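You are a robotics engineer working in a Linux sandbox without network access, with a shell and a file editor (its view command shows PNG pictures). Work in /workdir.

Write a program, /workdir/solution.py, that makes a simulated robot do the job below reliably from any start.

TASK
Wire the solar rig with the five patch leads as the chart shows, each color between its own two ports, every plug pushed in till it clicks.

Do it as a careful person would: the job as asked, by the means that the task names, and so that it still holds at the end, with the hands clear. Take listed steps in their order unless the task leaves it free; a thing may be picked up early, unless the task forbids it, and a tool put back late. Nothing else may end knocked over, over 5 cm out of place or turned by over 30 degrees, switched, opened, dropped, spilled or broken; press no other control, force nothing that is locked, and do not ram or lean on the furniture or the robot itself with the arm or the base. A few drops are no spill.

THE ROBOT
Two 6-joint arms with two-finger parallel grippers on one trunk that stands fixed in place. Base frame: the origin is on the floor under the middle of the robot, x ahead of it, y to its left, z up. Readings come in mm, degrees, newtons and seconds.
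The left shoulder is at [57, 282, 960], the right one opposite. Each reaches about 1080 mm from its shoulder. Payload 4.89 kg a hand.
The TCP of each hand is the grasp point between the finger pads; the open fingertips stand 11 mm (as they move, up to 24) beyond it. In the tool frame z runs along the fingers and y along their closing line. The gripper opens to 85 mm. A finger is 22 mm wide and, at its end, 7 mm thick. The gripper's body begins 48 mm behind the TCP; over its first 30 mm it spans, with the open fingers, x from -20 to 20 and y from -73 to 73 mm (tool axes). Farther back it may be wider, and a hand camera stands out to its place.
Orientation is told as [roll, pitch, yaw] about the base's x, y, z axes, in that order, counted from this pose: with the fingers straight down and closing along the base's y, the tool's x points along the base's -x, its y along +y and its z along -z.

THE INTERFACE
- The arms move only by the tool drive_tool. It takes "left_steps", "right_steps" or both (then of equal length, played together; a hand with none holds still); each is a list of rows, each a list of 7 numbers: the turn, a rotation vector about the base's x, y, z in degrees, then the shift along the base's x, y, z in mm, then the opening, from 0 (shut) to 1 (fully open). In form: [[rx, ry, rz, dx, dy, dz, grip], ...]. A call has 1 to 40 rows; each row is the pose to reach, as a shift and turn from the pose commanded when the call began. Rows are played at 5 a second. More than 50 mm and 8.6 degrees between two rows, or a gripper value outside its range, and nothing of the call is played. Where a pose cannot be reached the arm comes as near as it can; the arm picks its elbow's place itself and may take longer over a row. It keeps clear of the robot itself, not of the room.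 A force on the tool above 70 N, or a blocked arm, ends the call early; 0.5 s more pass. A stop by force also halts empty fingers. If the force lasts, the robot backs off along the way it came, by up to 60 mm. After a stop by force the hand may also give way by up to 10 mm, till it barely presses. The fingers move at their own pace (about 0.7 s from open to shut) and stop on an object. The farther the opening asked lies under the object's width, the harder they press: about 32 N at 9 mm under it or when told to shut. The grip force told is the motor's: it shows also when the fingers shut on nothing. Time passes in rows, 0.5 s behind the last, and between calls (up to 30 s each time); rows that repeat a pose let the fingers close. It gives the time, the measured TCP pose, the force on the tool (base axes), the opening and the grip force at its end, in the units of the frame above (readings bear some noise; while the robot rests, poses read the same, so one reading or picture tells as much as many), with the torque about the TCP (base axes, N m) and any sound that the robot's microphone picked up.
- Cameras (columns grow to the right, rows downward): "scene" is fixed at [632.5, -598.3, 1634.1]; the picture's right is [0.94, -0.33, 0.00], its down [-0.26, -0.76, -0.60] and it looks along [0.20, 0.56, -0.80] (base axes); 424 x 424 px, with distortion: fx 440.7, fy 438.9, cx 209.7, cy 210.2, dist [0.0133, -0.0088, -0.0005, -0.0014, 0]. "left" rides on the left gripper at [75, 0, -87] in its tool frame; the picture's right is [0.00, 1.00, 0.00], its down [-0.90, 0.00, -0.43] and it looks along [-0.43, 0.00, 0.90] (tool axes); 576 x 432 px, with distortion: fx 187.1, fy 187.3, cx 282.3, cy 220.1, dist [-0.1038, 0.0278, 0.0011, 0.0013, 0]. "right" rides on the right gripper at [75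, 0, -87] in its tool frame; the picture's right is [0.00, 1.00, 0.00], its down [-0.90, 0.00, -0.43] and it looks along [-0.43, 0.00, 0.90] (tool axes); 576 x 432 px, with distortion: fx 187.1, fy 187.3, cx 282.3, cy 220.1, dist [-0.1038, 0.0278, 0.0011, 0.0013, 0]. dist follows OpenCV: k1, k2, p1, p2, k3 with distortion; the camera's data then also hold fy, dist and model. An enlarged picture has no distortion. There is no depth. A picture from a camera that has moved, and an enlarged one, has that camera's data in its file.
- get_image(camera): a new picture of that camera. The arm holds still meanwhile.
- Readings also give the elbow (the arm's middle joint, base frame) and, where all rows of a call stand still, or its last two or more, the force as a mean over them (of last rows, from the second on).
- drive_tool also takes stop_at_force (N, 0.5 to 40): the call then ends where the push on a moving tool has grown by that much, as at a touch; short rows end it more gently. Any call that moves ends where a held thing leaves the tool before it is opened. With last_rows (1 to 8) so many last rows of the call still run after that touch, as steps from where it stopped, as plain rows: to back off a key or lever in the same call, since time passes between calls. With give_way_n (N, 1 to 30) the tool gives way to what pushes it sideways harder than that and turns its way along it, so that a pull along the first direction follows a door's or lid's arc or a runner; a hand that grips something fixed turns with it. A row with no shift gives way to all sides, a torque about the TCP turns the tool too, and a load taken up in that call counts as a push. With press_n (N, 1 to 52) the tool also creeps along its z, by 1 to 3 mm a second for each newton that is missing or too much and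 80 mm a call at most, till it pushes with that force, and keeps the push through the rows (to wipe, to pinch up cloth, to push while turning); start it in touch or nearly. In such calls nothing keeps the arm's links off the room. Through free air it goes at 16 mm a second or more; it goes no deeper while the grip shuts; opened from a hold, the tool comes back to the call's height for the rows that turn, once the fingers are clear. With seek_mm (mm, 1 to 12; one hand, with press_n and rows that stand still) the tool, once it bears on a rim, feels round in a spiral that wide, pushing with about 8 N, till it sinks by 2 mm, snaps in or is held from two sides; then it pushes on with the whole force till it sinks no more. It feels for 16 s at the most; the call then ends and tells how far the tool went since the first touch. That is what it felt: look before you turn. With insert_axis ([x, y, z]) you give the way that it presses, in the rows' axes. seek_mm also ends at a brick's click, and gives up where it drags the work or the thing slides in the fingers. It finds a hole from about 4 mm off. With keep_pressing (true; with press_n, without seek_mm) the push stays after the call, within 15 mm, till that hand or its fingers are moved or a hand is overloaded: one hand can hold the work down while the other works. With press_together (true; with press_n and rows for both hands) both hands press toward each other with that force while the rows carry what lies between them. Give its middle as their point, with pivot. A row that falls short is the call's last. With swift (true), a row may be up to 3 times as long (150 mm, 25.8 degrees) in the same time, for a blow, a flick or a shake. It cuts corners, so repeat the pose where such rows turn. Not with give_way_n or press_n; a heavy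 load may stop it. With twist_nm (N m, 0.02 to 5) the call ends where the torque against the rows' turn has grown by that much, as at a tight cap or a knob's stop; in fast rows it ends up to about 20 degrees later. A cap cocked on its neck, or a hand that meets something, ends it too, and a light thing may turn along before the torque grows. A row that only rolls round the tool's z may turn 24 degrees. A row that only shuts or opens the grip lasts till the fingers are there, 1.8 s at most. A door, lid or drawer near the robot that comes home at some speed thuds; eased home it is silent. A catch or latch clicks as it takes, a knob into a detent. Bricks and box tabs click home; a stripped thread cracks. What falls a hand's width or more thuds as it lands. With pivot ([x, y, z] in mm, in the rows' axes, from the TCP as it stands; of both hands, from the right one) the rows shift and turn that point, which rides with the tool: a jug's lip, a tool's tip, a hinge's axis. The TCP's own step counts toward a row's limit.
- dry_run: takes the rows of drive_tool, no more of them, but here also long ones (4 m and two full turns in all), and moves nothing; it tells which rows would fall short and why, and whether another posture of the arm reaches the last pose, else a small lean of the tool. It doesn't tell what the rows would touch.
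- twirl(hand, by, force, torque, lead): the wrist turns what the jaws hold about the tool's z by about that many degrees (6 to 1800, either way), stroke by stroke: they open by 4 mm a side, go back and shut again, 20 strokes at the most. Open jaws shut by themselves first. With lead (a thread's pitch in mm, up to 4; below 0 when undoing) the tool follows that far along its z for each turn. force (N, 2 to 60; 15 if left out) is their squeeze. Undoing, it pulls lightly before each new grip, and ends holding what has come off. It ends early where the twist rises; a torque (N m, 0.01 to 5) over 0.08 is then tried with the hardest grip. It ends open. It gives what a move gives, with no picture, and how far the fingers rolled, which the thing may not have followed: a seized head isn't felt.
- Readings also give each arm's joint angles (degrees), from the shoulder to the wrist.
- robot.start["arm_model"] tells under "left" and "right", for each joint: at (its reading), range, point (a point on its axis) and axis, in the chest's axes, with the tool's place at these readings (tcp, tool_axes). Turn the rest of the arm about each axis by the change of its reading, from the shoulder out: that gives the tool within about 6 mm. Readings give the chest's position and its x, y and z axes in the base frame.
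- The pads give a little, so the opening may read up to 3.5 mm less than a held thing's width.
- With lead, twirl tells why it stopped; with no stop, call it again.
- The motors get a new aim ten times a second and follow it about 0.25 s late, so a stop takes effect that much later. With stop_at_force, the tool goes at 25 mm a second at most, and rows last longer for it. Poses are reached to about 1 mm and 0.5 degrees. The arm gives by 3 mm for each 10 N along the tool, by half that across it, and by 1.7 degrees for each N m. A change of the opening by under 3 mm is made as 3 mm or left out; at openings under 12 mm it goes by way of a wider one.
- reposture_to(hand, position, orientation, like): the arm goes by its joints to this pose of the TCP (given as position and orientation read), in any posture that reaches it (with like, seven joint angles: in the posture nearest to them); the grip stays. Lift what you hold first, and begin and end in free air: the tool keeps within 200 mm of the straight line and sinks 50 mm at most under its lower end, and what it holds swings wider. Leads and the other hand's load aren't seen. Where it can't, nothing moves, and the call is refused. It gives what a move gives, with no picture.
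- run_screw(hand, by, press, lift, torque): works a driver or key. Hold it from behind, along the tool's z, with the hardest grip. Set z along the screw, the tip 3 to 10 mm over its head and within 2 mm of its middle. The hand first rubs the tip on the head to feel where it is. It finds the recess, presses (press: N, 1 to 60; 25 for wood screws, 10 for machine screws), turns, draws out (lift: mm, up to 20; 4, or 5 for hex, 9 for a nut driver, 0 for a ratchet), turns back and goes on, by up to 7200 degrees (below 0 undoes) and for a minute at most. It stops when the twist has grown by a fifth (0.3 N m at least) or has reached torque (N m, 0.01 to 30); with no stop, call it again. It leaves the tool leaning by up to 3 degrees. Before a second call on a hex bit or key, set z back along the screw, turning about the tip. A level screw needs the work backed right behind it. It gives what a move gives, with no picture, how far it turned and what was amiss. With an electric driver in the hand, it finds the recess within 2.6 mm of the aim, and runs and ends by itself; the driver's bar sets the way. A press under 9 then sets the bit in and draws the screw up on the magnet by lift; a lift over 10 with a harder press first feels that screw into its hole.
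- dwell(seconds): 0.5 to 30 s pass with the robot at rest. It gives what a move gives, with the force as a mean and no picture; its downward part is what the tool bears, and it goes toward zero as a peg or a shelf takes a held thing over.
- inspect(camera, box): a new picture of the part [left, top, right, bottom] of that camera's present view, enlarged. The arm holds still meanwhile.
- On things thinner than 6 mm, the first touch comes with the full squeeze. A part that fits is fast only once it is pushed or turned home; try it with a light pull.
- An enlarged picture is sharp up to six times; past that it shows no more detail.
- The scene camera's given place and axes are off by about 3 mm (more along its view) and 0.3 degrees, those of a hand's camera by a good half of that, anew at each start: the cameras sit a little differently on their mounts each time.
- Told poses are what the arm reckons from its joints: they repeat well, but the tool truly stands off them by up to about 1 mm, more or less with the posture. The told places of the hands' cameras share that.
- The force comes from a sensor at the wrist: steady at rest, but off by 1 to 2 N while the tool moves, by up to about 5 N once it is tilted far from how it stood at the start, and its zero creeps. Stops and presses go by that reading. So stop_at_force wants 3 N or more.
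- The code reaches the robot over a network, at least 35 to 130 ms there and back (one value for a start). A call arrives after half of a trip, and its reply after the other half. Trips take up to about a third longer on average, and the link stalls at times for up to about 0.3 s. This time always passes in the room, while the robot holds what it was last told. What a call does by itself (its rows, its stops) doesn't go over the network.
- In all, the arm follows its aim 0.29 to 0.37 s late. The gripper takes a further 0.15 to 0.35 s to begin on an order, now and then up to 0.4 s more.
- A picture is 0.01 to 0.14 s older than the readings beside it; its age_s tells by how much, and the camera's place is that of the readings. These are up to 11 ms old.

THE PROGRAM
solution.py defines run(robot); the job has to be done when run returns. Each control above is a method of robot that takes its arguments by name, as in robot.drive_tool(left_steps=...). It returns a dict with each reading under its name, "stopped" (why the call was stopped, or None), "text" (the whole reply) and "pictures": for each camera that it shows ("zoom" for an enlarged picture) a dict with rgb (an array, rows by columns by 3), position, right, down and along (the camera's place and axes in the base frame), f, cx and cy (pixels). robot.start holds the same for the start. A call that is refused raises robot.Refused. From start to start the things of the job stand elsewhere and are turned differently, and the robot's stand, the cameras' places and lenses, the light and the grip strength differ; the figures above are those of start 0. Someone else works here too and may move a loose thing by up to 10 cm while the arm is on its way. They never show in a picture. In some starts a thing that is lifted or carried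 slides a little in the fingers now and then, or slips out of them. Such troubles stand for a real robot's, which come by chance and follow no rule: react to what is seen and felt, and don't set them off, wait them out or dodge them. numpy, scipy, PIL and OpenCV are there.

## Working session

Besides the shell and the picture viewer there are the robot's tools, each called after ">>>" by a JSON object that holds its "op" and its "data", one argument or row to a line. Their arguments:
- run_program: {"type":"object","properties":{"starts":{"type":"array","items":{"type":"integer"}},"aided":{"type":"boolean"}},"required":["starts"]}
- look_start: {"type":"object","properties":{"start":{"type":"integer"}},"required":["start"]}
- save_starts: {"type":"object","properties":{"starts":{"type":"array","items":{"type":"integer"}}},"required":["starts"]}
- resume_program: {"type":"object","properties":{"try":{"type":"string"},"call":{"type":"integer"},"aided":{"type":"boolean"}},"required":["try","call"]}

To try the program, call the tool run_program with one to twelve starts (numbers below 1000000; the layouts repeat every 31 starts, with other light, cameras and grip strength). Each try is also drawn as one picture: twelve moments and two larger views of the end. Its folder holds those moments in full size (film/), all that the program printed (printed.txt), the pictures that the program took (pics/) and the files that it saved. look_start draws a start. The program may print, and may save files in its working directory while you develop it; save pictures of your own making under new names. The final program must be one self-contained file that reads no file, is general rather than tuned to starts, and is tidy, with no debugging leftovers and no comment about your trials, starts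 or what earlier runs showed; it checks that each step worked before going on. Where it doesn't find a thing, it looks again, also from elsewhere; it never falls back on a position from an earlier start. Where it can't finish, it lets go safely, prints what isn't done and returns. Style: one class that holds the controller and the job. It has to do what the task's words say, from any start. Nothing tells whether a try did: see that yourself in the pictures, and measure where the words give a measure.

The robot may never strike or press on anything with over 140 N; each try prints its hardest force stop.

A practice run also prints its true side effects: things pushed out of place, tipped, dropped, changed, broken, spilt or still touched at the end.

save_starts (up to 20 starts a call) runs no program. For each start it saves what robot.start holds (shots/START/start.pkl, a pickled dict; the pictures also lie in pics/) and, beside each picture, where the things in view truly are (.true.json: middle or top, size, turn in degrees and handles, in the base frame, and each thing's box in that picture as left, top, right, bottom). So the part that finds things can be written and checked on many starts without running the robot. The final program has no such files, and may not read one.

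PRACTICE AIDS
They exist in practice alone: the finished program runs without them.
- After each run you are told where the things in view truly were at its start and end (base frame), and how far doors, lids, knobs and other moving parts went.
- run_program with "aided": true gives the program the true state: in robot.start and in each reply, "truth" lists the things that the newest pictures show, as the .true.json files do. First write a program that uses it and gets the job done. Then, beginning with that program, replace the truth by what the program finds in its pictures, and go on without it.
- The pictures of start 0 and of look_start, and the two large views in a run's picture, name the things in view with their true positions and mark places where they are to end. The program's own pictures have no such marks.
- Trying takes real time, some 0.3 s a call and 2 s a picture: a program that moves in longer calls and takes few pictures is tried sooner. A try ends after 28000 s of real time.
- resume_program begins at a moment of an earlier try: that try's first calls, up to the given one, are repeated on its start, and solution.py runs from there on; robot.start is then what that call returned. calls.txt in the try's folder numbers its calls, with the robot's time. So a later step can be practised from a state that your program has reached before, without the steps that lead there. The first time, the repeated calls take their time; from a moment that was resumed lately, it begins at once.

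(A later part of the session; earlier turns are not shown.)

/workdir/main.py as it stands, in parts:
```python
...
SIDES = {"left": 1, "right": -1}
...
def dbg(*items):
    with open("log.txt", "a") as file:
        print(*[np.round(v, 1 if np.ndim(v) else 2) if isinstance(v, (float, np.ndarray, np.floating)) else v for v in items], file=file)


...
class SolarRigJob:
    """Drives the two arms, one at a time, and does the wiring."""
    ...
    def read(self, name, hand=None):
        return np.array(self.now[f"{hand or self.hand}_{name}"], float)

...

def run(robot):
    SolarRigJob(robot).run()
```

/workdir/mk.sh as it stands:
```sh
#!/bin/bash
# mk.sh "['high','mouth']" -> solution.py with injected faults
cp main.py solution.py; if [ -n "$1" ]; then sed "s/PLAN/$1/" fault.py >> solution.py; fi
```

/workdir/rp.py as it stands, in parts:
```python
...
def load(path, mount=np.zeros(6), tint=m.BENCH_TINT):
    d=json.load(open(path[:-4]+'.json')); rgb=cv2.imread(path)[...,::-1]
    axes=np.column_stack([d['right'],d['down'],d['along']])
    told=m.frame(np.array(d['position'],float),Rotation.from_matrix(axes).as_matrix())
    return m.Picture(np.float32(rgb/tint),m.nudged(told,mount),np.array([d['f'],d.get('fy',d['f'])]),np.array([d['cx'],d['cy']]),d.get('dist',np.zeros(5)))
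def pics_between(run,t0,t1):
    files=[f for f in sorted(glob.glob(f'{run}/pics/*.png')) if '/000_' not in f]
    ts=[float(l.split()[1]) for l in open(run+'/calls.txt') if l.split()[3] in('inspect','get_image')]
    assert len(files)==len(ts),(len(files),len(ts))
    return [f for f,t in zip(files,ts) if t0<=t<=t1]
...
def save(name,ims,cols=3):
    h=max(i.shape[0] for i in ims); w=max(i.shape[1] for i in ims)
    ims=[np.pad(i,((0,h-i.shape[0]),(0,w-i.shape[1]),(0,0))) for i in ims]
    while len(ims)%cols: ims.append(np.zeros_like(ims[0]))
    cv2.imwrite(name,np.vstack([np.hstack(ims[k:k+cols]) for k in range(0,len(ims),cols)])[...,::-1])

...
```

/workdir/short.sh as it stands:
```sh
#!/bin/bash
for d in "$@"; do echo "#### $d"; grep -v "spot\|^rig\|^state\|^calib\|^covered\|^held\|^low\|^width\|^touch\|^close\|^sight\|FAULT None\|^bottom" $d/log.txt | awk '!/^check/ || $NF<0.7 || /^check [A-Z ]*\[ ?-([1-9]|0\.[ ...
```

```bash
cd /workdir && ./short.sh runs/017_*
```

```text
#### runs/017_start11
== SOLAR OUT left 70.3|FAULT half|   half depth 4.92 None
== BATTERY DC left 105.9|FAULT halfloose|   half depth 3.39 None|HITCH 143.7 fault|check BATTERY DC [-7.5 -2.1 -0. ] [-1.2  0.1  4.4] 1.0|NOT IN BATTERY DC -7.55|press 21 False 4.99|press 25 False 6.71|press 31 True 11.7
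== REGULATOR BATTERY left 180.2|FAULT tug|SLIP [ 0.3 -0.2 -0.8] -2.8 0.75 -0.37|press 21 True 10.62|   heard/stopped 221.9 pop None|   pulled pop [-0.3  0.2  0.8] -7.85
== REGULATOR LOAD left 228.1|FAULT off|press 21 True 9.98
== LOGGER USB right 274.1|FAULT mouth|   FAULT drop|HITCH 301.5 the green plug is not held by its flanks|check LOGGER USB [-0.3  0.7 -0. ] [-0.  -0.  -0.2] 0.08|NOT IN LOGGER USB None
== ROUTER USB right 354.3|FAULT roll|   FAULT drop|HITCH 380.2 the green plug is not held by its flanks|check ROUTER USB [0. 0. 0.] [ 0.  0. -0.] 0.0|NOT IN ROUTER USB None
== REGULATOR PANEL left 434.2|FAULT halfloose|SLIP [ 0.6 -0.3 -0.7] -3.25 0.9 -0.08|   half depth 3.53 None|HITCH 463.2 fault|check REGULATOR PANEL [-7.7  2.7 -0. ] [ 0.3  0.2 -6.3] 0.98|NOT IN REGULATOR PANEL -7.71|press 21 False 4.16|press 25 False 5.28|press 31 False 7.28|press 38 False 13.02|SLIP [-6.3  0.2  1.4] 0.95 -4.96 -4.1|HITCH 497.8 the yellow plug has slid too far in the fingers
== REGULATOR PANEL left 508.4|FAULT tug|press 21 False 6.02|press 25 True 10.17|   heard/stopped 551.5 pop None|   pulled pop [ 0.1 -0.3  0.4] -11.04
== CAMERA LAN right 562.9|FAULT half|   half depth 7.82 None
== ROUTER LAN right 597.5|HITCH 608.3 something is in the way of the fingers|check ROUTER LAN [0. 0. 0.] [ 0.  0. -0.] 0.0|NOT IN ROUTER LAN None
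== ROUTER LAN right 614.3|HITCH 623.4 something is in the way of the fingers|check ROUTER LAN [0. 0. 0.] [ 0.  0. -0.] 0.0|NOT IN ROUTER LAN None|draw 29 [-194.3 -108.6] [-0.5 -0.9] 31.75|cord 2.8
== ROUTER POWER right 654.5|HITCH 663.5 something is in the way of the fingers|check ROUTER POWER [0. 0. 0.] [ 0.  0. -0.] 0.0|NOT IN ROUTER POWER None
== ROUTER POWER right 669.9|HITCH 679.4 something is in the way of the fingers|check ROUTER POWER [0. 0. 0.] [ 0.  0. -0.] 0.0|NOT IN ROUTER POWER None|draw 27 [-198.6  -80.7] [-0.3  0.9] 33.36|cord 2.4
== ROUTER LAN right 710.9|HITCH 720.1 something is in the way of the fingers|check ROUTER LAN [0. 0. 0.] [ 0.  0. -0.] 0.0|NOT IN ROUTER LAN None
== ROUTER POWER right 726.3|HITCH 735.8 something is in the way of the fingers|check ROUTER POWER [0. 0. 0.] [ 0.  0. -0.] 0.0|NOT IN ROUTER POWER None
== ROUTER LAN right 741.8|HITCH 751.9 something is in the way of the fingers|check ROUTER LAN [0. 0. 0.] [ 0.  0. -0.] 0.0|NOT IN ROUTER LAN None|draw 23 [-214.8 -107.2] [-0.8 -0.6] 33.18|cord 2.8
== ROUTER POWER right 781.5|HITCH 791.3 something is in the way of the fingers|check ROUTER POWER [0. 0. 0.] [ 0.  0. -0.] 0.0|NOT IN ROUTER POWER None|draw 27 [-194.1  -76.6] [-0.4  0.9] 34.11|cord 2.4
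== ROUTER POWER right 822.4|HITCH 831.9 something is in the way of the fingers|check ROUTER POWER [0. 0. 0.] [ 0.  0. -0.] 0.0|NOT IN ROUTER POWER None
== ROUTER LAN right 838.1|HITCH 848.3 something is in the way of the fingers|check ROUTER LAN [0. 0. 0.] [ 0.  0. -0.] 0.0|NOT IN ROUTER LAN None|check CAMERA LAN [-5.   1.8 -0. ] [ 0.1  0.2 -2.9] 1.0|NOT IN CAMERA LAN -5.05|press 21 False 12.99|press 25 True 14.53|check ROUTER LAN [0. 0. 0.] [ 0.  0. -0.] 0.0|NOT IN ROUTER LAN None|check ROUTER POWER [0. 0. 0.] [ 0.  0. -0.] 0.0|NOT IN ROUTER POWER None|check REGULATOR BATTERY [-7.2 -2.  -0. ] [ 0.1 -0.1  0.6] 0.19|NOT IN REGULATOR BATTERY None|check REGULATOR PANEL [-5.4 -2.2  0. ] [-0.2  0.   0.1] 0.12|NOT IN REGULATOR PANEL None|check BATTERY DC [-0.7 -0.3 -0. ] [-0.3  0.1  1.2] 1.0|check SOLAR OUT [-5.9 -0.3 -0. ] [ 0.  -0.2  1.4] 1.0|NOT IN SOLAR OUT -5.87|press 21 True 10.02
== REGULATOR PANEL left 932.9|FAULT turnback|   FAULT drop|HITCH 964.0 the yellow plug is not held by its flanks|check REGULATOR PANEL [ 0. -0.  0.] [0. 0. 0.] 0.0|NOT IN REGULATOR PANEL None
== REGULATOR BATTERY left 973.5|press 21 True 9.74|draw 9 [-102.3  156.7] [-1.   0.1] 48.93|cord 2.8|HITCH 1035.8 the left hand fell short: out of reach|HITCH 1038.2 the left hand fell short: out of reach|
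#### runs/017_start6
== SOLAR OUT left 64.9|FAULT half|   half depth 2.91 None
== REGULATOR LOAD left 98.5|FAULT halfloose|   half depth 4.46 None|HITCH 128.7 fault|check REGULATOR LOAD [-9.2  0.4 -0. ] [-0.1 -0.3 -0. ] 0.58|NOT IN REGULATOR LOAD -9.2|   heard/stopped 141.7 None stopped in row 2 (left hand): the held thing left the tool; the commanded pose is |HITCH 141.7 the purple plug is not held by its flanks
== REGULATOR LOAD left 146.9|HITCH 152.9 the purple plug is not where it was seen|check REGULATOR LOAD [-0.8 -0.2 -0. ] [-0.1 -0.   0.9] 0.16|NOT IN REGULATOR LOAD None|draw 9 [-62.8  56.3] [-1.   0.1] 56.02|cord 2.0
== REGULATOR LOAD left 180.4|FAULT tug|press 21 True 10.66|   heard/stopped 216.8 pop None|   pulled pop [-1.  -0.4 -0.1] -7.84
== REGULATOR BATTERY left 222.0|FAULT off|press 21 True 10.03
== ROUTER POWER right 265.5|FAULT mouth|   FAULT drop|HITCH 290.1 the purple plug is not held by its flanks|check ROUTER POWER [-1.  -2.1 -0. ] [-0.   0.1  0.8] 0.06|NOT IN ROUTER POWER None
== ROUTER LAN right 337.6|FAULT roll|   FAULT drop|HITCH 363.0 the blue plug is not held by its flanks|check ROUTER LAN [0. 0. 0.] [0. 0. 0.] 0.0|NOT IN ROUTER LAN None
== ROUTER USB right 404.1|FAULT halfloose|   half depth 1.92 None|HITCH 440.6 fault|check ROUTER USB [ 0.  -1.6  0. ] [0.1 0.  0.5] 0.12|NOT IN ROUTER USB None
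== ROUTER USB right 444.8|HITCH 450.1 the green plug is not where it was seen|check ROUTER USB [-5.8 -2.2 -0. ] [0.1 0.1 0.9] 0.11|NOT IN ROUTER USB None|draw 9 [ -60.9 -158.4] [-1.  -0.1] 62.69|cord 2.4
== ROUTER USB right 476.9|FAULT tug|press 21 False 5.08|press 25 True 9.81|   heard/stopped 517.6 pop None|   pulled pop [ 0.3  0.6 -0.4] -7.61
== LOGGER USB right 523.0|FAULT half|SLIP [1.5 0.6 0.2] -0.45 0.99 1.12|   half depth 3.79 None
== REGULATOR PANEL left 562.3|FAULT turnback|   FAULT drop|HITCH 584.5 the yellow plug is not held by its flanks|check REGULATOR PANEL [0. 0. 0.] [ 0.  0. -0.] 0.0|NOT IN REGULATOR PANEL None
== REGULATOR PANEL left 593.9|HITCH 603.6 something is in the way of the fingers|check REGULATOR PANEL [0. 0. 0.] [ 0.  0. -0.] 0.0|NOT IN REGULATOR PANEL None|draw 32 [-199.2  229.8] [-0.4  0.9] 34.38|cord 2.9
== CAMERA LAN right 677.7|FAULT roll|   FAULT drop|   heard/stopped 695.3 thud None|HITCH 700.1 the blue plug is not held by its flanks|check CAMERA LAN [ 0. -0.  0.] [0. 0. 0.] 0.0|NOT IN CAMERA LAN None
== BATTERY DC left 750.2|HITCH 758.0 something is in the way of the fingers|check BATTERY DC [-0.  0.  0.] [ 0.  0. -0.] 0.0|NOT IN BATTERY DC None
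== BATTERY DC left 763.8|HITCH 772.3 something is in the way of the fingers|check BATTERY DC [-0.  0.  0.] [ 0.  0. -0.] 0.0|NOT IN BATTERY DC None|draw 28 [-206.8  166. ] [-0.6 -0.8] 31.21|cord 2.9
== BATTERY DC left 801.1|HITCH 810.1 something is in the way of the fingers|check BATTERY DC [-0.  0.  0.] [ 0.  0. -0.] 0.0|NOT IN BATTERY DC None
== BATTERY DC left 816.5|   heard/stopped 835.3 None stopped in row 6 (left hand): the force on the tool changed by as much as was aske|HITCH 835.3 the left hand fell short: stopped in row 6 (left hand): the force on the tool changed by as much a|check BATTERY DC [-0.  0.  0.] [ 0.  0. -0.] 0.0|NOT IN BATTERY DC None|draw 9 [-80.9 199.9] [-0.7  0.7] 53.44|cord 2.9
== BATTERY DC left 869.7|press 21 True 10.12|check SOLAR OUT [ 0. -0.  0.] [ 0.  0. -0.] 0.0|NOT IN SOLAR OUT None|check REGULATOR BATTERY [-0.7  0.5  0. ] [ 0.3 -0.3 -1.5] 1.0|check REGULATOR LOAD [-8.6 -1.1 -0. ] [ 0.1 -0.1  0.5] 0.2|NOT IN REGULATOR LOAD None|check ROUTER USB [0. 0. 0.] [0. 0. 0.] 0.0|NOT IN ROUTER USB None|check LOGGER USB [-5.9 -0.3 -0. ] [ 0.2  0.6 -1.7] 0.98|NOT IN LOGGER USB -5.94|press 21 True 10.1
== ROUTER USB right 996.6|press 21 False 5.15|press 25 True 8.56
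== SOLAR OUT left 1040.7|SLIP [1.1 0.4 0.1] -0.67 0.72 0.8|press 21 True 9.54|check REGULATOR BATTERY [-0.6  1.   0. ] [ 0.2 -0.6 -1.3] 1.0|
#### runs/017_start7
== SOLAR OUT left 63.2|FAULT half|   half depth 6.05 None
== ROUTER LAN right 102.8|FAULT halfloose|   half depth 6.87 None|HITCH 130.4 fault|check ROUTER LAN [-5.4  0.2  0. ] [ 0.  -0.4  0.1] 1.0|NOT IN ROUTER LAN -5.44|press 21 True 14.12
== ROUTER POWER right 156.1|FAULT tug|press 21 True 9.94|   heard/stopped 195.6 pop None|   pulled pop [ 1.5 -1.3  1.4] -6.98
== REGULATOR LOAD left 208.9|FAULT off|press 21 False 0.65|press 21 True 9.93
== REGULATOR BATTERY left 254.2|FAULT mouth|   FAULT drop|HITCH 279.5 the red plug is not held by its flanks|check REGULATOR BATTERY [-0.7  0.2 -0. ] [-0.   0.   0.1] 0.08|NOT IN REGULATOR BATTERY None
== REGULATOR PANEL left 326.4|FAULT roll|   FAULT drop|HITCH 351.5 the yellow plug is not held by its flanks|check REGULATOR PANEL [ 0. -0.  0.] [ 0.  0. -0.] 0.0|NOT IN REGULATOR PANEL None
== ROUTER USB right 402.9|FAULT halfloose|   half depth 2.55 None|HITCH 435.9 fault|check ROUTER USB [-6.5 -2.1 -0. ] [-0.4 -0.3  5. ] 1.0|NOT IN ROUTER USB -6.52|press 21 False 5.62|press 25 True 9.13
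== LOGGER USB right 465.9|FAULT tug|press 21 False 3.89|press 25 True 8.41|   heard/stopped 509.5 pop None|   pulled pop [0.1 0.3 0.7] -9.1
== BATTERY DC left 520.9|FAULT half|   half depth 4.32 None
== CAMERA LAN right 556.5|FAULT turnback|   FAULT drop|HITCH 578.4 the blue plug is not held by its flanks|check CAMERA LAN [0. 0. 0.] [0. 0. 0.] 0.0|NOT IN CAMERA LAN None
== CAMERA LAN right 587.6|press 21 True 13.59|check LOGGER USB [-1.4 -2.6 -0. ] [-0.  -0.   0.8] 0.1|NOT IN LOGGER USB None|check ROUTER USB [-0.6 -1.5  0. ] [-0.2 -1.   4.2] 0.99|check ROUTER POWER [-13.9   2.4  -0. ] [-0.1 -0.1  0.5] 0.19|NOT IN ROUTER POWER None|check BATTERY DC [-5.9  0.1 -0. ] [ 0.1  0.8 -0. ] 1.0|NOT IN BATTERY DC -5.94|press 21 True 10.91|check SOLAR OUT [-4.3 -0.3 -0. ] [-0.1  0.4  0.3] 1.0|NOT IN SOLAR OUT -4.27|press 21 True 10.38
== ROUTER POWER right 692.7|FAULT roll|   FAULT drop|HITCH 721.3 the purple plug is not held by its flanks|check ROUTER POWER [0. 0. 0.] [0. 0. 0.] 0.0|NOT IN ROUTER POWER None
== LOGGER USB right 760.2|press 21 False 3.87|press 25 True 8.86|check ROUTER USB [-0.7 -1.2  0. ] [-0.1 -1.   4.2] 1.0|
```

```bash
cd /workdir && grep -A4 "^== ROUTER LAN\|^== ROUTER POWER" runs/017_start11/log.txt | grep "==\|close\|touch" | tr '\n' ' ' | sed 's/==/\n==/g'; tail -22 runs/017_start11/log.txt | cut -c1-150; tail -22 runs/017_start11/calls.txt; python3 -c "
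import rp,cv2,numpy as np
run='runs/017_start11'
fs=[f for f in rp.pics_between(run,590,860)]
import json
fs=[f for f in fs if 600<json.load(open(f[:-4]+'.json'))['f']<800]
ims=[cv2.resize(cv2.imread(f)[...,::-1],(400,300)) for f in fs[:15]]
for i,im in enumerate(ims): cv2.putText(im,fs[i].split('/')[-1][:3],(5,20),0,0.7,(255,255,255),2)
rp.save('v/s11.png',ims,5)
"
```

```text
== ROUTER LAN right 597.5 close [808.5 -97.2 749.7] [-0.  -1.2  2.3] 0.98 touch [ 0.1 -0.2  7.7] 
== ROUTER LAN right 614.3 close [808.8 -96.6 751.2] [ 0.2 -0.5  2.3] 0.97 touch [ 0.8 -0.4  6.1] 
== ROUTER POWER right 654.5 close [786.  -91.5 748.8] [-0.7  0.4 32.5] 0.97 touch [0.1 0.1 9.9] 
== ROUTER POWER right 669.9 close [786.9 -91.6 749.1] [-1.2  0.3 32.4] 0.97 touch [ 0.  -0.1  9.5] 
== ROUTER LAN right 710.9 close [ 748.4 -103.2  749.7] [ 0.7 -0.5 -3. ] 0.98 touch [ 0.5 -0.2  6.3] 
== ROUTER POWER right 726.3 close [761.1 -81.5 749.3] [-0.4  0.5 23.8] 0.95 touch [0.5 0.1 9.4] 
== ROUTER LAN right 741.8 close [ 757.7 -101.8  749.8] [-0.1 -0.6  0.6] 0.97 touch [0.3 0.4 5.6] 
== ROUTER POWER right 781.5 close [ 795.3 -108.   748.7] [-1.   0.2 21.6] 0.96 touch [ 0.2 -0.3 10.1] 
== ROUTER POWER right 822.4 close [759.3 -86.9 749.3] [-0.2  0.2 27.5] 0.88 touch [ 0.  -0.6  9.4] 
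== ROUTER LAN right 838.1 close [ 751.7 -108.8  749.8] [ 0.2 -0.5  2.6] 0.99 touch [ 0.3 -0.2  6.1] == REGULATOR BATTERY left 973.5
   spot 13 0.9 [806.6 102.5] -6
close [806.5 102.4 746.1] [ 0.1 -0.9  4.5] 1.0
touch [-0.  -0.1 -0.4]
low [-0.6 -0.1  1.7] [-0.  -0.1  4.5] 1.0
width 12.8 40.9
held [0.1 0.9 0.1] -0.21 0.85
FAULT None
held [ 1.4  0.2 -1. ] -0.33 0.93
sight [0.  0.  0.5] tips [-0.9 -1.2 -3.8]
   heard/stopped 1005.1 snap None
press 21 True 9.74 [0.  0.4] [-19.7   3.6   3.6] 12.8
bottom -0.26
   spot 13 0.83 [756.6 161.6] 18
   spot 13 0.81 [763.8 -86.1] 18
   spot 15 0.81 [ 756.  -108.1] -6
covered []
draw 9 [-102.3  156.7] [-1.   0.1] 48.93
touch [ 0.2 -0.1 -0.1]
cord 2.8
HITCH 1035.8 the left hand fell short: out of reach
HITCH 1038.2 the left hand fell short: out of reach
694 1007.8 s drive_tool
695 1009.8 s drive_tool
696 1011.1 s drive_tool
697 1012.2 s drive_tool
698 1013.8 s drive_tool
699 1013.9 s inspect
700 1014.0 s inspect
701 1016.9 s dry_run
702 1019.0 s drive_tool
703 1019.2 s inspect
704 1020.6 s drive_tool
705 1021.7 s drive_tool
706 1024.9 s drive_tool
707 1025.8 s drive_tool
708 1027.3 s drive_tool
709 1028.3 s drive_tool
710 1031.8 s drive_tool
711 1033.3 s drive_tool
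712 1034.7 s drive_tool
713 1035.8 s drive_tool
714 1038.2 s drive_tool
715 1040.7 s drive_tool
```

View /workdir/v/s11.png

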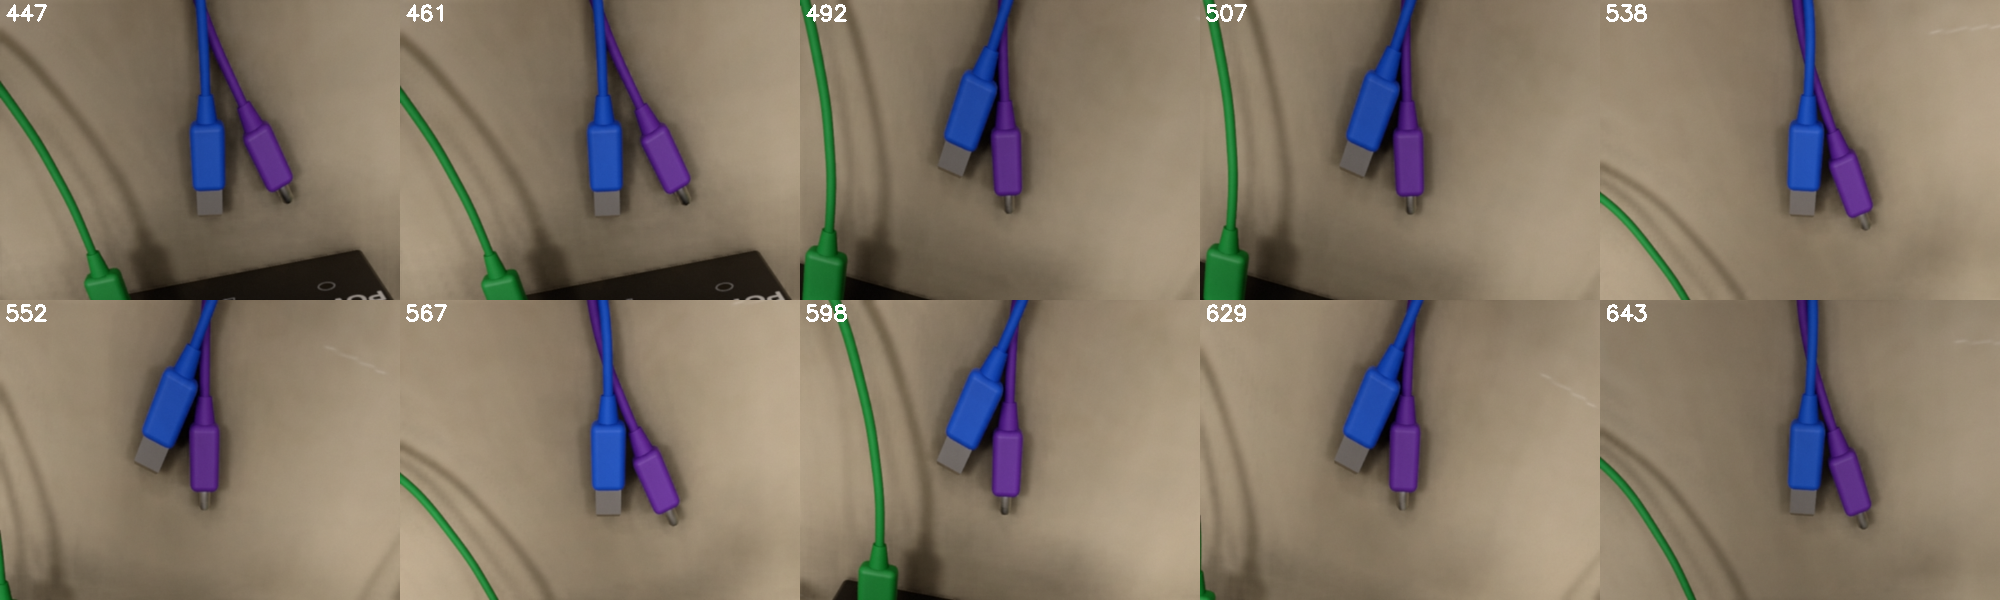

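```bash
cd /workdir && cat > mkres.py <<'EOF'
"""mkres.py RUN TIME HAND 'code using job' -> solution.py for resume_program; prints the call number"""
import sys
run,t,hand,code=sys.argv[1],float(sys.argv[2]),sys.argv[3],sys.argv[4]
L=open(run+'/log.txt').read().splitlines()
st={}; seated=set(); port=None
for l in L:
    w=l.split()
    if w[0]=='state': st[w[1]]=eval(l[len('state '+w[1]):])
    if w[0]=='==':
        if float(w[-1])>t: break
        port=' '.join(w[1:-2])
    if w[0]=='NOT': port=' '.join(w[2:-1])
    if w[0]=='press' and 'True' in l: seated.add(port)
src=open('main.py').read()+f'''

def run(robot):
    class Proxy:
        def __getattr__(self, k): return getattr(robot, k)
    proxy = Proxy()
    proxy.start = dict(robot.dwell(seconds=0.5))
    proxy.start["pictures"] = {{h: robot.get_image(camera=h)["pictures"][h] for h in SIDES}}
    job = SolarRigJob(proxy)
    for h, (rig, mount, tint) in {st!r}.items():
        job.rigs[h], job.mount_errors[h], job.tints[h] = np.array(rig), np.array(mount), np.array(tint)
        dbg("state", h, repr((rig, mount, tint)))
    job.hand = {hand!r}
    job.seated = {seated!r}
'''+''.join('    '+x+'\n' for x in code.splitlines())
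open('solution.py','w').write(src)
c=[l.split() for l in open(run+'/calls.txt') if float(l.split()[1])<=t and 'drive' in l][-1]
print('call',c, 'seated',seated)
EOF
python3 mkres.py runs/017_start11 1034.8 left '
print(job.now["text"])
print(job.on_rig(job.tool()[P]), angles(inv(job.rig) @ job.tool() @ pose(pitch=180)))
print({h: [j["range"] for j in robot.start["arm_model"][h]["joints"]] for h in SIDES} if "arm_model" in robot.start else list(robot.start))
here = job.tool()
job.play(job.steps_to(shifted(here, Z * 80), 45), 85)
print(job.now["text"])
'
```

```text
call ['712', '1034.7', 's', 'drive_tool'] seated {'ROUTER USB', 'CAMERA LAN', 'REGULATOR PANEL', 'REGULATOR LOAD', 'REGULATOR BATTERY', 'BATTERY DC', 'LOGGER USB', 'SOLAR OUT'}
```

>>> {"op": "resume_program", "data": {
  "try": "runs/017_start11",
  "call": 712
}}

```text
start 11: the program crashed; ended at 1036 s after 3 calls; force stops 0; side effects: rig red lead is still touched; picture: runs/018_start11/film.png
truly, at the start (base frame, mm): yellow patch lead middle [595.0, 151.0, 743.0]; yellow patch plug middle [656.0, 257.0, 746.0], turned -57.0 degrees; yellow patch plug middle [717.0, 161.0, 746.0], turned -57.0 degrees; red patch lead middle [629.0, 4.0, 744.0]; red patch plug middle [719.0, 84.0, 746.0], turned -75.0 degrees; red patch plug middle [748.0, -26.0, 746.0], turned -78.0 degrees; purple patch lead middle [678.0, -91.0, 744.0]; purple patch plug middle [724.0, 23.0, 746.0], turned -51.0 degrees; purple patch plug middle [792.0, -62.0, 746.0], turned -46.0 degrees; blue patch lead middle [714.0, -184.0, 744.0]; blue patch plug middle [809.0, -105.0, 747.0], turned -78.0 degrees; blue patch plug middle [834.0, -217.0, 746.0], turned -78.0 degrees; green patch lead middle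 [684.0, -271.0, 744.0]; green patch plug middle [761.0, -175.0, 745.0], turned -66.0 degrees; green patch plug middle [804.0, -281.0, 745.0], turned -66.0 degrees; brass panel nut middle [534.0, 484.0, 765.0], turned -78.0 degrees
truly, at the end (base frame, mm): yellow patch lead middle [633.0, 260.0, 750.0]; yellow patch plug middle [765.0, 348.0, 775.0], turned -78.0 degrees; yellow patch plug middle [689.0, 134.0, 746.0], turned -104.0 degrees; red patch lead middle [699.0, 148.0, 793.0]; red patch plug middle [786.0, 245.0, 776.0], turned -77.0 degrees; red patch plug middle [815.0, 103.0, 776.0], turned -79.0 degrees; purple patch lead middle [697.0, -33.0, 752.0]; purple patch plug middle [825.0, 54.0, 776.0], turned -78.0 degrees; purple patch plug middle [764.0, -86.0, 746.0], turned -61.0 degrees; blue patch lead middle [725.0, -193.0, 750.0]; blue patch plug middle [756.0, -108.0, 747.0], turned -87.0 degrees; blue patch plug middle [886.0, -234.0, 776.0], turned -81.0 degrees; green patch lead middle [788.0, -261.0, 760.0]; green patch plug middle [865.0, -142.0, 776.0], turned -77.0 degrees; green patch plug middle [906.0, -338.0, 776.0], turned -79.0 degrees; black jack insert middle [652.0, 480.0, 758.0], turned -78.0 degrees
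clock: 1035.8
left_position: [654.1, 133.0, 831.0]
left_orientation: [0.0, 0.4, 6.5]
left_wrist_force: [0.5, -1.1, -0.3]
left_mean force: [0.5, -1.28, -0.36]
left_wrist_torque: [0.17, -0.01, 0.0]
left_width: 22.8
left_gripper_force: 0.1
left_joint angles: [14.0, 33.8, 0.0, 93.8, 127.3, 89.8, 20.6]
left_elbow: [288.0, 355.9, 1312.9]
right_position: [469.5, -559.4, 1099.5]
right_orientation: [0.2, -0.1, 0.0]
right_wrist_force: [-0.5, -0.1, 0.0]
right_mean force: [-0.34, -0.18, 0.02]
right_wrist_torque: [0.01, -0.09, -0.01]
right_width: 84.8
right_gripper_force: 0.1
right_joint angles: [-37.0, -10.7, 0.0, 106.0, 95.2, 89.8, -36.9]
right_elbow: [1.1, -366.7, 1378.1]
chest position: [0.0, 0.1, 960.0]
chest axes: [[1.0, 0.0, 0.0], [0.0, 1.0, 0.0], [0.0, 0.0, 1.0]]
[-166.19719754  160.68528058   54.56641047] [ 7.95138670e-16  4.00000000e-01 -5.14260004e+00]
Traceback (most recent call last):
  File "solution.py", line 954, in run
    print({h: [j["range"] for j in robot.start["arm_model"][h]["joints"]] for h in SIDES} if "arm_model" in robot.start else list(robot.start))
                                   ~~~~~~~~~~~~~~~~~~~~~~~~~~~^^^^^^^^^^
KeyError: 'joints'
```

```bash
cd /workdir && python3 mkres.py runs/017_start11 1034.8 left '
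print(robot.start["arm_model"]["left"])
pic = robot.get_image(camera="scene")
job.zoom(job.tool()[P], 2)
here = job.tool()
job.play(job.steps_to(shifted(here, Z * (job.rig[2, 3] + 130 - here[2, 3])), 45))
print(job.now["text"][:700])
job.zoom(job.tool()[P], 2)
'
```

```text
call ['712', '1034.7', 's', 'drive_tool'] seated {'BATTERY DC', 'REGULATOR BATTERY', 'CAMERA LAN', 'SOLAR OUT', 'ROUTER USB', 'REGULATOR LOAD', 'REGULATOR PANEL', 'LOGGER USB'}
```

>>> {"op": "resume_program", "data": {
  "try": "runs/017_start11",
  "call": 712
}}

```text
start 11: the program ran to its end; ended at 1038 s after 7 calls; force stops 0; side effects: rig red lead is still touched; picture: runs/019_start11/film.png
truly, at the start (base frame, mm): yellow patch lead middle [595.0, 151.0, 743.0]; yellow patch plug middle [656.0, 257.0, 746.0], turned -57.0 degrees; yellow patch plug middle [717.0, 161.0, 746.0], turned -57.0 degrees; red patch lead middle [629.0, 4.0, 744.0]; red patch plug middle [719.0, 84.0, 746.0], turned -75.0 degrees; red patch plug middle [748.0, -26.0, 746.0], turned -78.0 degrees; purple patch lead middle [678.0, -91.0, 744.0]; purple patch plug middle [724.0, 23.0, 746.0], turned -51.0 degrees; purple patch plug middle [792.0, -62.0, 746.0], turned -46.0 degrees; blue patch lead middle [714.0, -184.0, 744.0]; blue patch plug middle [809.0, -105.0, 747.0], turned -78.0 degrees; blue patch plug middle [834.0, -217.0, 746.0], turned -78.0 degrees; green patch lead middle [684.0, -271.0, 744.0]; green patch plug middle [761.0, -175.0, 745.0], turned -66.0 degrees; green patch plug middle [804.0, -281.0, 745.0], turned -66.0 degrees; brass panel nut middle [534.0, 484.0, 765.0], turned -78.0 degrees
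truly, at the end (base frame, mm): yellow patch lead middle [633.0, 260.0, 750.0]; yellow patch plug middle [765.0, 348.0, 775.0], turned -78.0 degrees; yellow patch plug middle [689.0, 134.0, 746.0], turned -104.0 degrees; red patch lead middle [708.0, 151.0, 841.0]; red patch plug middle [786.0, 243.0, 778.0], turned -74.0 degrees; red patch plug middle [815.0, 103.0, 778.0], turned -80.0 degrees; purple patch lead middle [697.0, -33.0, 752.0]; purple patch plug middle [825.0, 54.0, 776.0], turned -78.0 degrees; purple patch plug middle [764.0, -86.0, 746.0], turned -61.0 degrees; blue patch lead middle [725.0, -193.0, 750.0]; blue patch plug middle [756.0, -108.0, 747.0], turned -87.0 degrees; blue patch plug middle [886.0, -234.0, 776.0], turned -81.0 degrees; green patch lead middle [788.0, -261.0, 760.0]; green patch plug middle [865.0, -142.0, 776.0], turned -77.0 degrees; green patch plug middle [906.0, -338.0, 776.0], turned -79.0 degrees; black jack insert middle [652.0, 480.0, 758.0], turned -78.0 degrees
{'at': [9.64, 1.64, 0.0, 103.3, 104.94, 90.02, 9.69], 'range': [[-170.0, 170.0], [-95.0, 112.0], [0.0, 0.0], [2.0, 164.0], [-66.0, 273.0], [-170.0, 170.0], [-175.0, 175.0]], 'point': [[60.0, 420.0, 0.0], [36.9, 283.9, 0.0], [36.9, 283.9, 0.0], [70.8, 411.1, 424.8], [444.2, 347.6, 323.8], [423.0, 222.4, 323.8], [521.6, 205.7, 223.8]], 'axis': [[0.0, 0.0, -1.0], [0.1675, 0.9859, 0.0], [0.0, 0.0, 0.0], [0.1675, 0.9859, 0.0], [-0.1675, -0.9859, 0.0], [0.9859, -0.1675, 0.0001], [-0.0001, -0.0003, 1.0]], 'slides': [False, False, False, False, False, False, False], 'tcp': [521.6, 205.7, 81.8], 'tool_axes': [[-1.0, -0.0009, -0.0001], [-0.0009, 1.0, 0.0003], [0.0001, 0.0003, -1.0]]}
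clock: 1038.2
left_position: [666.3, 139.3, 890.1]
left_orientation: [0.6, -1.1, 7.1]
left_wrist_force: [49.0, 9.0, -42.6]
left_wrist_torque: [0.33, -0.65, 0.12]
left_width: 69.6
left_gripper_force: 0.0
left_joint angles: [13.7, 29.8, 0.0, 90.4, 121.1, 91.0, 20.8]
left_elbow: [262.9, 363.1, 1328.9]
right_position: [471.6, -559.1, 1098.7]
right_orientation: [0.2, 0.0, 0.0]
right_wrist_force: [-0.4, -0.3, 0.3]
right_wrist_torque: [0.06, -0.1, -0.02]
right_width: 84.8
right_gripper_force: 0.1
right_joint angles: [-37.0, -10.7, 0.0, 106.0, 95.2, 89.8, -36.9]
right_elbow: [1.1, -366.7, 1378.1]
left joints allow a turn about the tool's z of: [190.0, -150.0]
chest position: [2.0, 0.3, 959.8]
chest
```

```bash
cd /workdir && ls runs/019_start11/pics runs/019_start11/film; python3 -c "
import rp,cv2,numpy as np,glob
fs=rp.pics_between('runs/017_start11',1013,1020)[-2:]+sorted(glob.glob('runs/019_start11/pics/*_zoom.png'))+sorted(glob.glob('runs/019_start11/pics/*_scene.png'))[-1:]+sorted(glob.glob('runs/019_start11/film/*.png'))[-1:]
print(fs)
ims=[cv2.resize(cv2.imread(f)[...,::-1],(640,480)) for f in fs]
rp.save('v/s11.png',ims,3)
"
```

```text
runs/019_start11/film:
00_1033s.png
01_1033s.png
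02_1033s.png
03_1036s.png
04_1036s.png
05_1036s.png
06_1036s.png
07_1036s.png
08_1036s.png
09_1038s.png
10_1038s.png
11_1038s.png

runs/019_start11/pics:
771_left.json
771_left.png
772_right.json
772_right.png
773_scene.json
773_scene.png
774_zoom.json
774_zoom.png
776_zoom.json
776_zoom.png
['runs/017_start11/pics/754_zoom.png', 'runs/017_start11/pics/758_zoom.png', 'runs/019_start11/pics/774_zoom.png', 'runs/019_start11/pics/776_zoom.png', 'runs/019_start11/pics/773_scene.png', 'runs/019_start11/film/11_1038s.png']
```

View /workdir/v/s11.png

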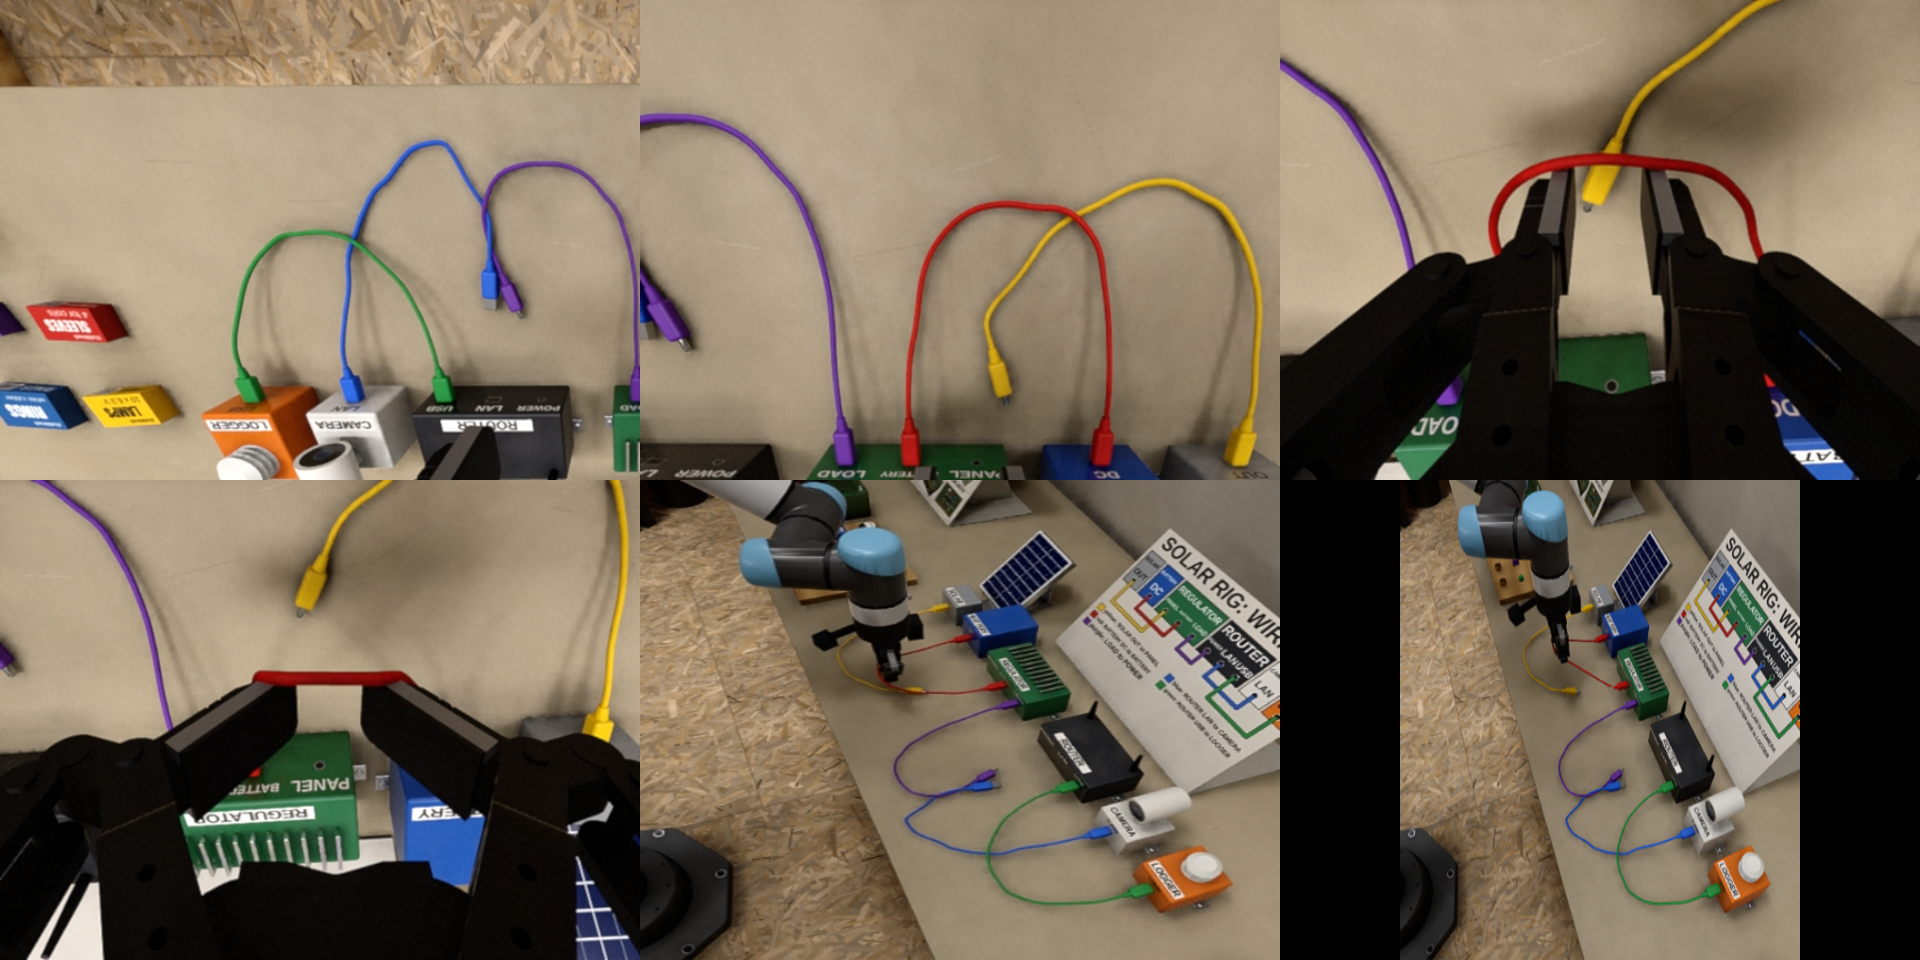

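```bash
cd /workdir && python3 mkres.py runs/017_start11 597.4 right '
jobs = job.find_jobs()
for port, side, force in (("ROUTER LAN", -1, 5), ("ROUTER POWER", 1, 3)):
    jobs = job.find_jobs()
    j = [j for j in jobs if j.port == port][0]
    color = COLOR_OF[port]
    plug, pic = job.look_closely(j.plug, color)
    top = pose(*plug[P], yaw=angles(plug)[2]) @ tool_pose(z=SHAPE_OF[color].height / 2 + FINGER)
    job.move(top @ pose(z=-60), 0)
    job.move(top @ pose(z=-15))
    job.feel(top @ pose(z=8))
    print("touch", (inv(top) @ job.tool())[P].round(1), job.read("wrist_force"))
    job.play(job.steps_to(shifted(job.tool(), plug[:3, 1] * side * 30), 3), press_n=force)
    print("slid", (inv(top) @ job.tool())[P].round(1), job.read("wrist_force"), job.now["stopped"])
    job.zoom(job.tool()[P], 3)
    job.move(job.tool() @ pose(z=-60))
    again, pic = job.look_closely(shifted(plug, plug[:3, 1] * side * 20), color)
    print("moved", (inv(plug) @ again)[P].round(1), angles(inv(plug) @ again).round(1))
'
```

```text
call ['395', '594.7', 's', 'drive_tool'] seated {'ROUTER USB', 'REGULATOR LOAD', 'LOGGER USB', 'REGULATOR PANEL', 'REGULATOR BATTERY', 'BATTERY DC'}
```

>>> {"op": "resume_program", "data": {
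  "try": "runs/017_start11",
  "call": 395
}}

```text
start 11: the program ran to its end; ended at 690 s after 65 calls; force stops 0; side effects: none; picture: runs/020_start11/film.png
truly, at the start (base frame, mm): yellow patch lead middle [595.0, 151.0, 743.0]; yellow patch plug middle [656.0, 257.0, 746.0], turned -57.0 degrees; yellow patch plug middle [717.0, 161.0, 746.0], turned -57.0 degrees; red patch lead middle [629.0, 4.0, 744.0]; red patch plug middle [719.0, 84.0, 746.0], turned -75.0 degrees; red patch plug middle [748.0, -26.0, 746.0], turned -78.0 degrees; purple patch lead middle [678.0, -91.0, 744.0]; purple patch plug middle [724.0, 23.0, 746.0], turned -51.0 degrees; purple patch plug middle [792.0, -62.0, 746.0], turned -46.0 degrees; blue patch lead middle [714.0, -184.0, 744.0]; blue patch plug middle [809.0, -105.0, 747.0], turned -78.0 degrees; blue patch plug middle [834.0, -217.0, 746.0], turned -78.0 degrees; green patch lead middle [684.0, -271.0, 744.0]; green patch plug middle [761.0, -175.0, 745.0], turned -66.0 degrees; green patch plug middle [804.0, -281.0, 745.0], turned -66.0 degrees; brass panel nut middle [534.0, 484.0, 765.0], turned -78.0 degrees
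truly, at the end (base frame, mm): yellow patch lead middle [676.0, 240.0, 749.0]; yellow patch plug middle [760.0, 346.0, 775.0], turned -77.0 degrees; yellow patch plug middle [795.0, 150.0, 746.0], turned -102.0 degrees; red patch lead middle [691.0, 158.0, 750.0]; red patch plug middle [786.0, 244.0, 776.0], turned -77.0 degrees; red patch plug middle [806.0, 101.0, 746.0], turned -86.0 degrees; purple patch lead middle [721.0, -38.0, 751.0]; purple patch plug middle [825.0, 54.0, 776.0], turned -78.0 degrees; purple patch plug middle [817.0, -77.0, 746.0], turned -66.0 degrees; blue patch lead middle [744.0, -183.0, 750.0]; blue patch plug middle [815.0, -95.0, 747.0], turned -86.0 degrees; blue patch plug middle [881.0, -235.0, 776.0], turned -80.0 degrees; green patch lead middle [788.0, -261.0, 761.0]; green patch plug middle [865.0, -142.0, 776.0], turned -78.0 degrees; green patch plug middle [906.0, -338.0, 776.0], turned -79.0 degrees; wiring chart middle [1083.0, 56.0, 873.0], turned -78.0 degrees
touch [ 0.6 -0.4  3.8] [-0.2  0.4  1.5]
slid [ -0.2 -30.5   6.4] [0.  0.3 0.8] None
moved [ 2.8 -2.2  0. ] [-0.2  0.   2.5]
touch [ 0.2 -0.4  2.3] [0.5 0.2 0.8]
slid [ 0.1 29.2  6.4] [0.  0.  0.2] None
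moved [ 2.5  2.1 -0.7] [ 0.7 -0.6 -0.6]
```

```bash
cd /workdir && awk '/^== REGULATOR PANEL left 593/,0' runs/017_start6/log.txt | grep "==\|close\|touch\|low\|HITCH" | head -24| cut -c1-70 | tr '\n' ' ' | sed 's/==/\n==/g'; python3 -c "
import rp,cv2,numpy as np,json
run='runs/017_start6'
fs=rp.pics_between(run,593,599)[-1:]+rp.pics_between(run,745,754)[-3:]+rp.pics_between(run,800,805)[-1:]+rp.pics_between(run,817,835)+rp.pics_between(run,870,875)[-1:]+rp.pics_between(run,148,152)[:1]+rp.pics_between(run,446,449)[:1]+rp.pics_between(run,128,133)[:1]
ims=[cv2.resize(cv2.imread(f)[...,::-1],(480,360)) for f in fs[:12]]
for i,im in enumerate(ims): cv2.putText(im,fs[i].split('/')[-1][:3],(5,20),0,0.7,(255,255,255),2)
rp.save('v/s11.png',ims,4)
"
```

```text
== REGULATOR PANEL left 593.9 close [717.  241.4 744.8] [-0.1  2.3 77.7] 1.0 touch [ 0.1  0.8 13.5] HITCH 603.6 something is in the way of the fingers touch [ 0.7 -0.6  0.2] 
== REGULATOR PANEL left 633.9 close [729.1 335.3 743.9] [ 0.1 -0.5  6.9] 1.0 touch [0.3 0.1 2. ] low [-0.4 -0.1  3.3] [ 0.2 -0.3  6.9] 0.97 
== CAMERA LAN right 677.7 close [ 793.8 -226.9  747.1] [ 0.  -0.8  2.4] 1.0 touch [ 0.2  0.1 -1.6] low [-0.7 -0.7  1.1] [0.1 0.1 2.3] 1.0 HITCH 700.1 the blue plug is not held by its flanks 
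== CAMERA LAN right 707.5 close [ 773.4 -240.8  747. ] [ -0.1  -0.9 -15.9] 1.0 touch [-0.6  0.  -1.2] low [-0.1 -0.4  1. ] [  0.4   0.2 -15.9] 1.0 
== BATTERY DC left 750.2 close [714.7 223.6 745.1] [-1.2 -0.  40.5] 1.0 touch [ 0.1  0.8 13.6] HITCH 758.0 something is in the way of the fingers 
== BATTERY DC left 763.8 close [715.3 225.1 745.8] [-0.9 -0.  41.7] 1.0 
```

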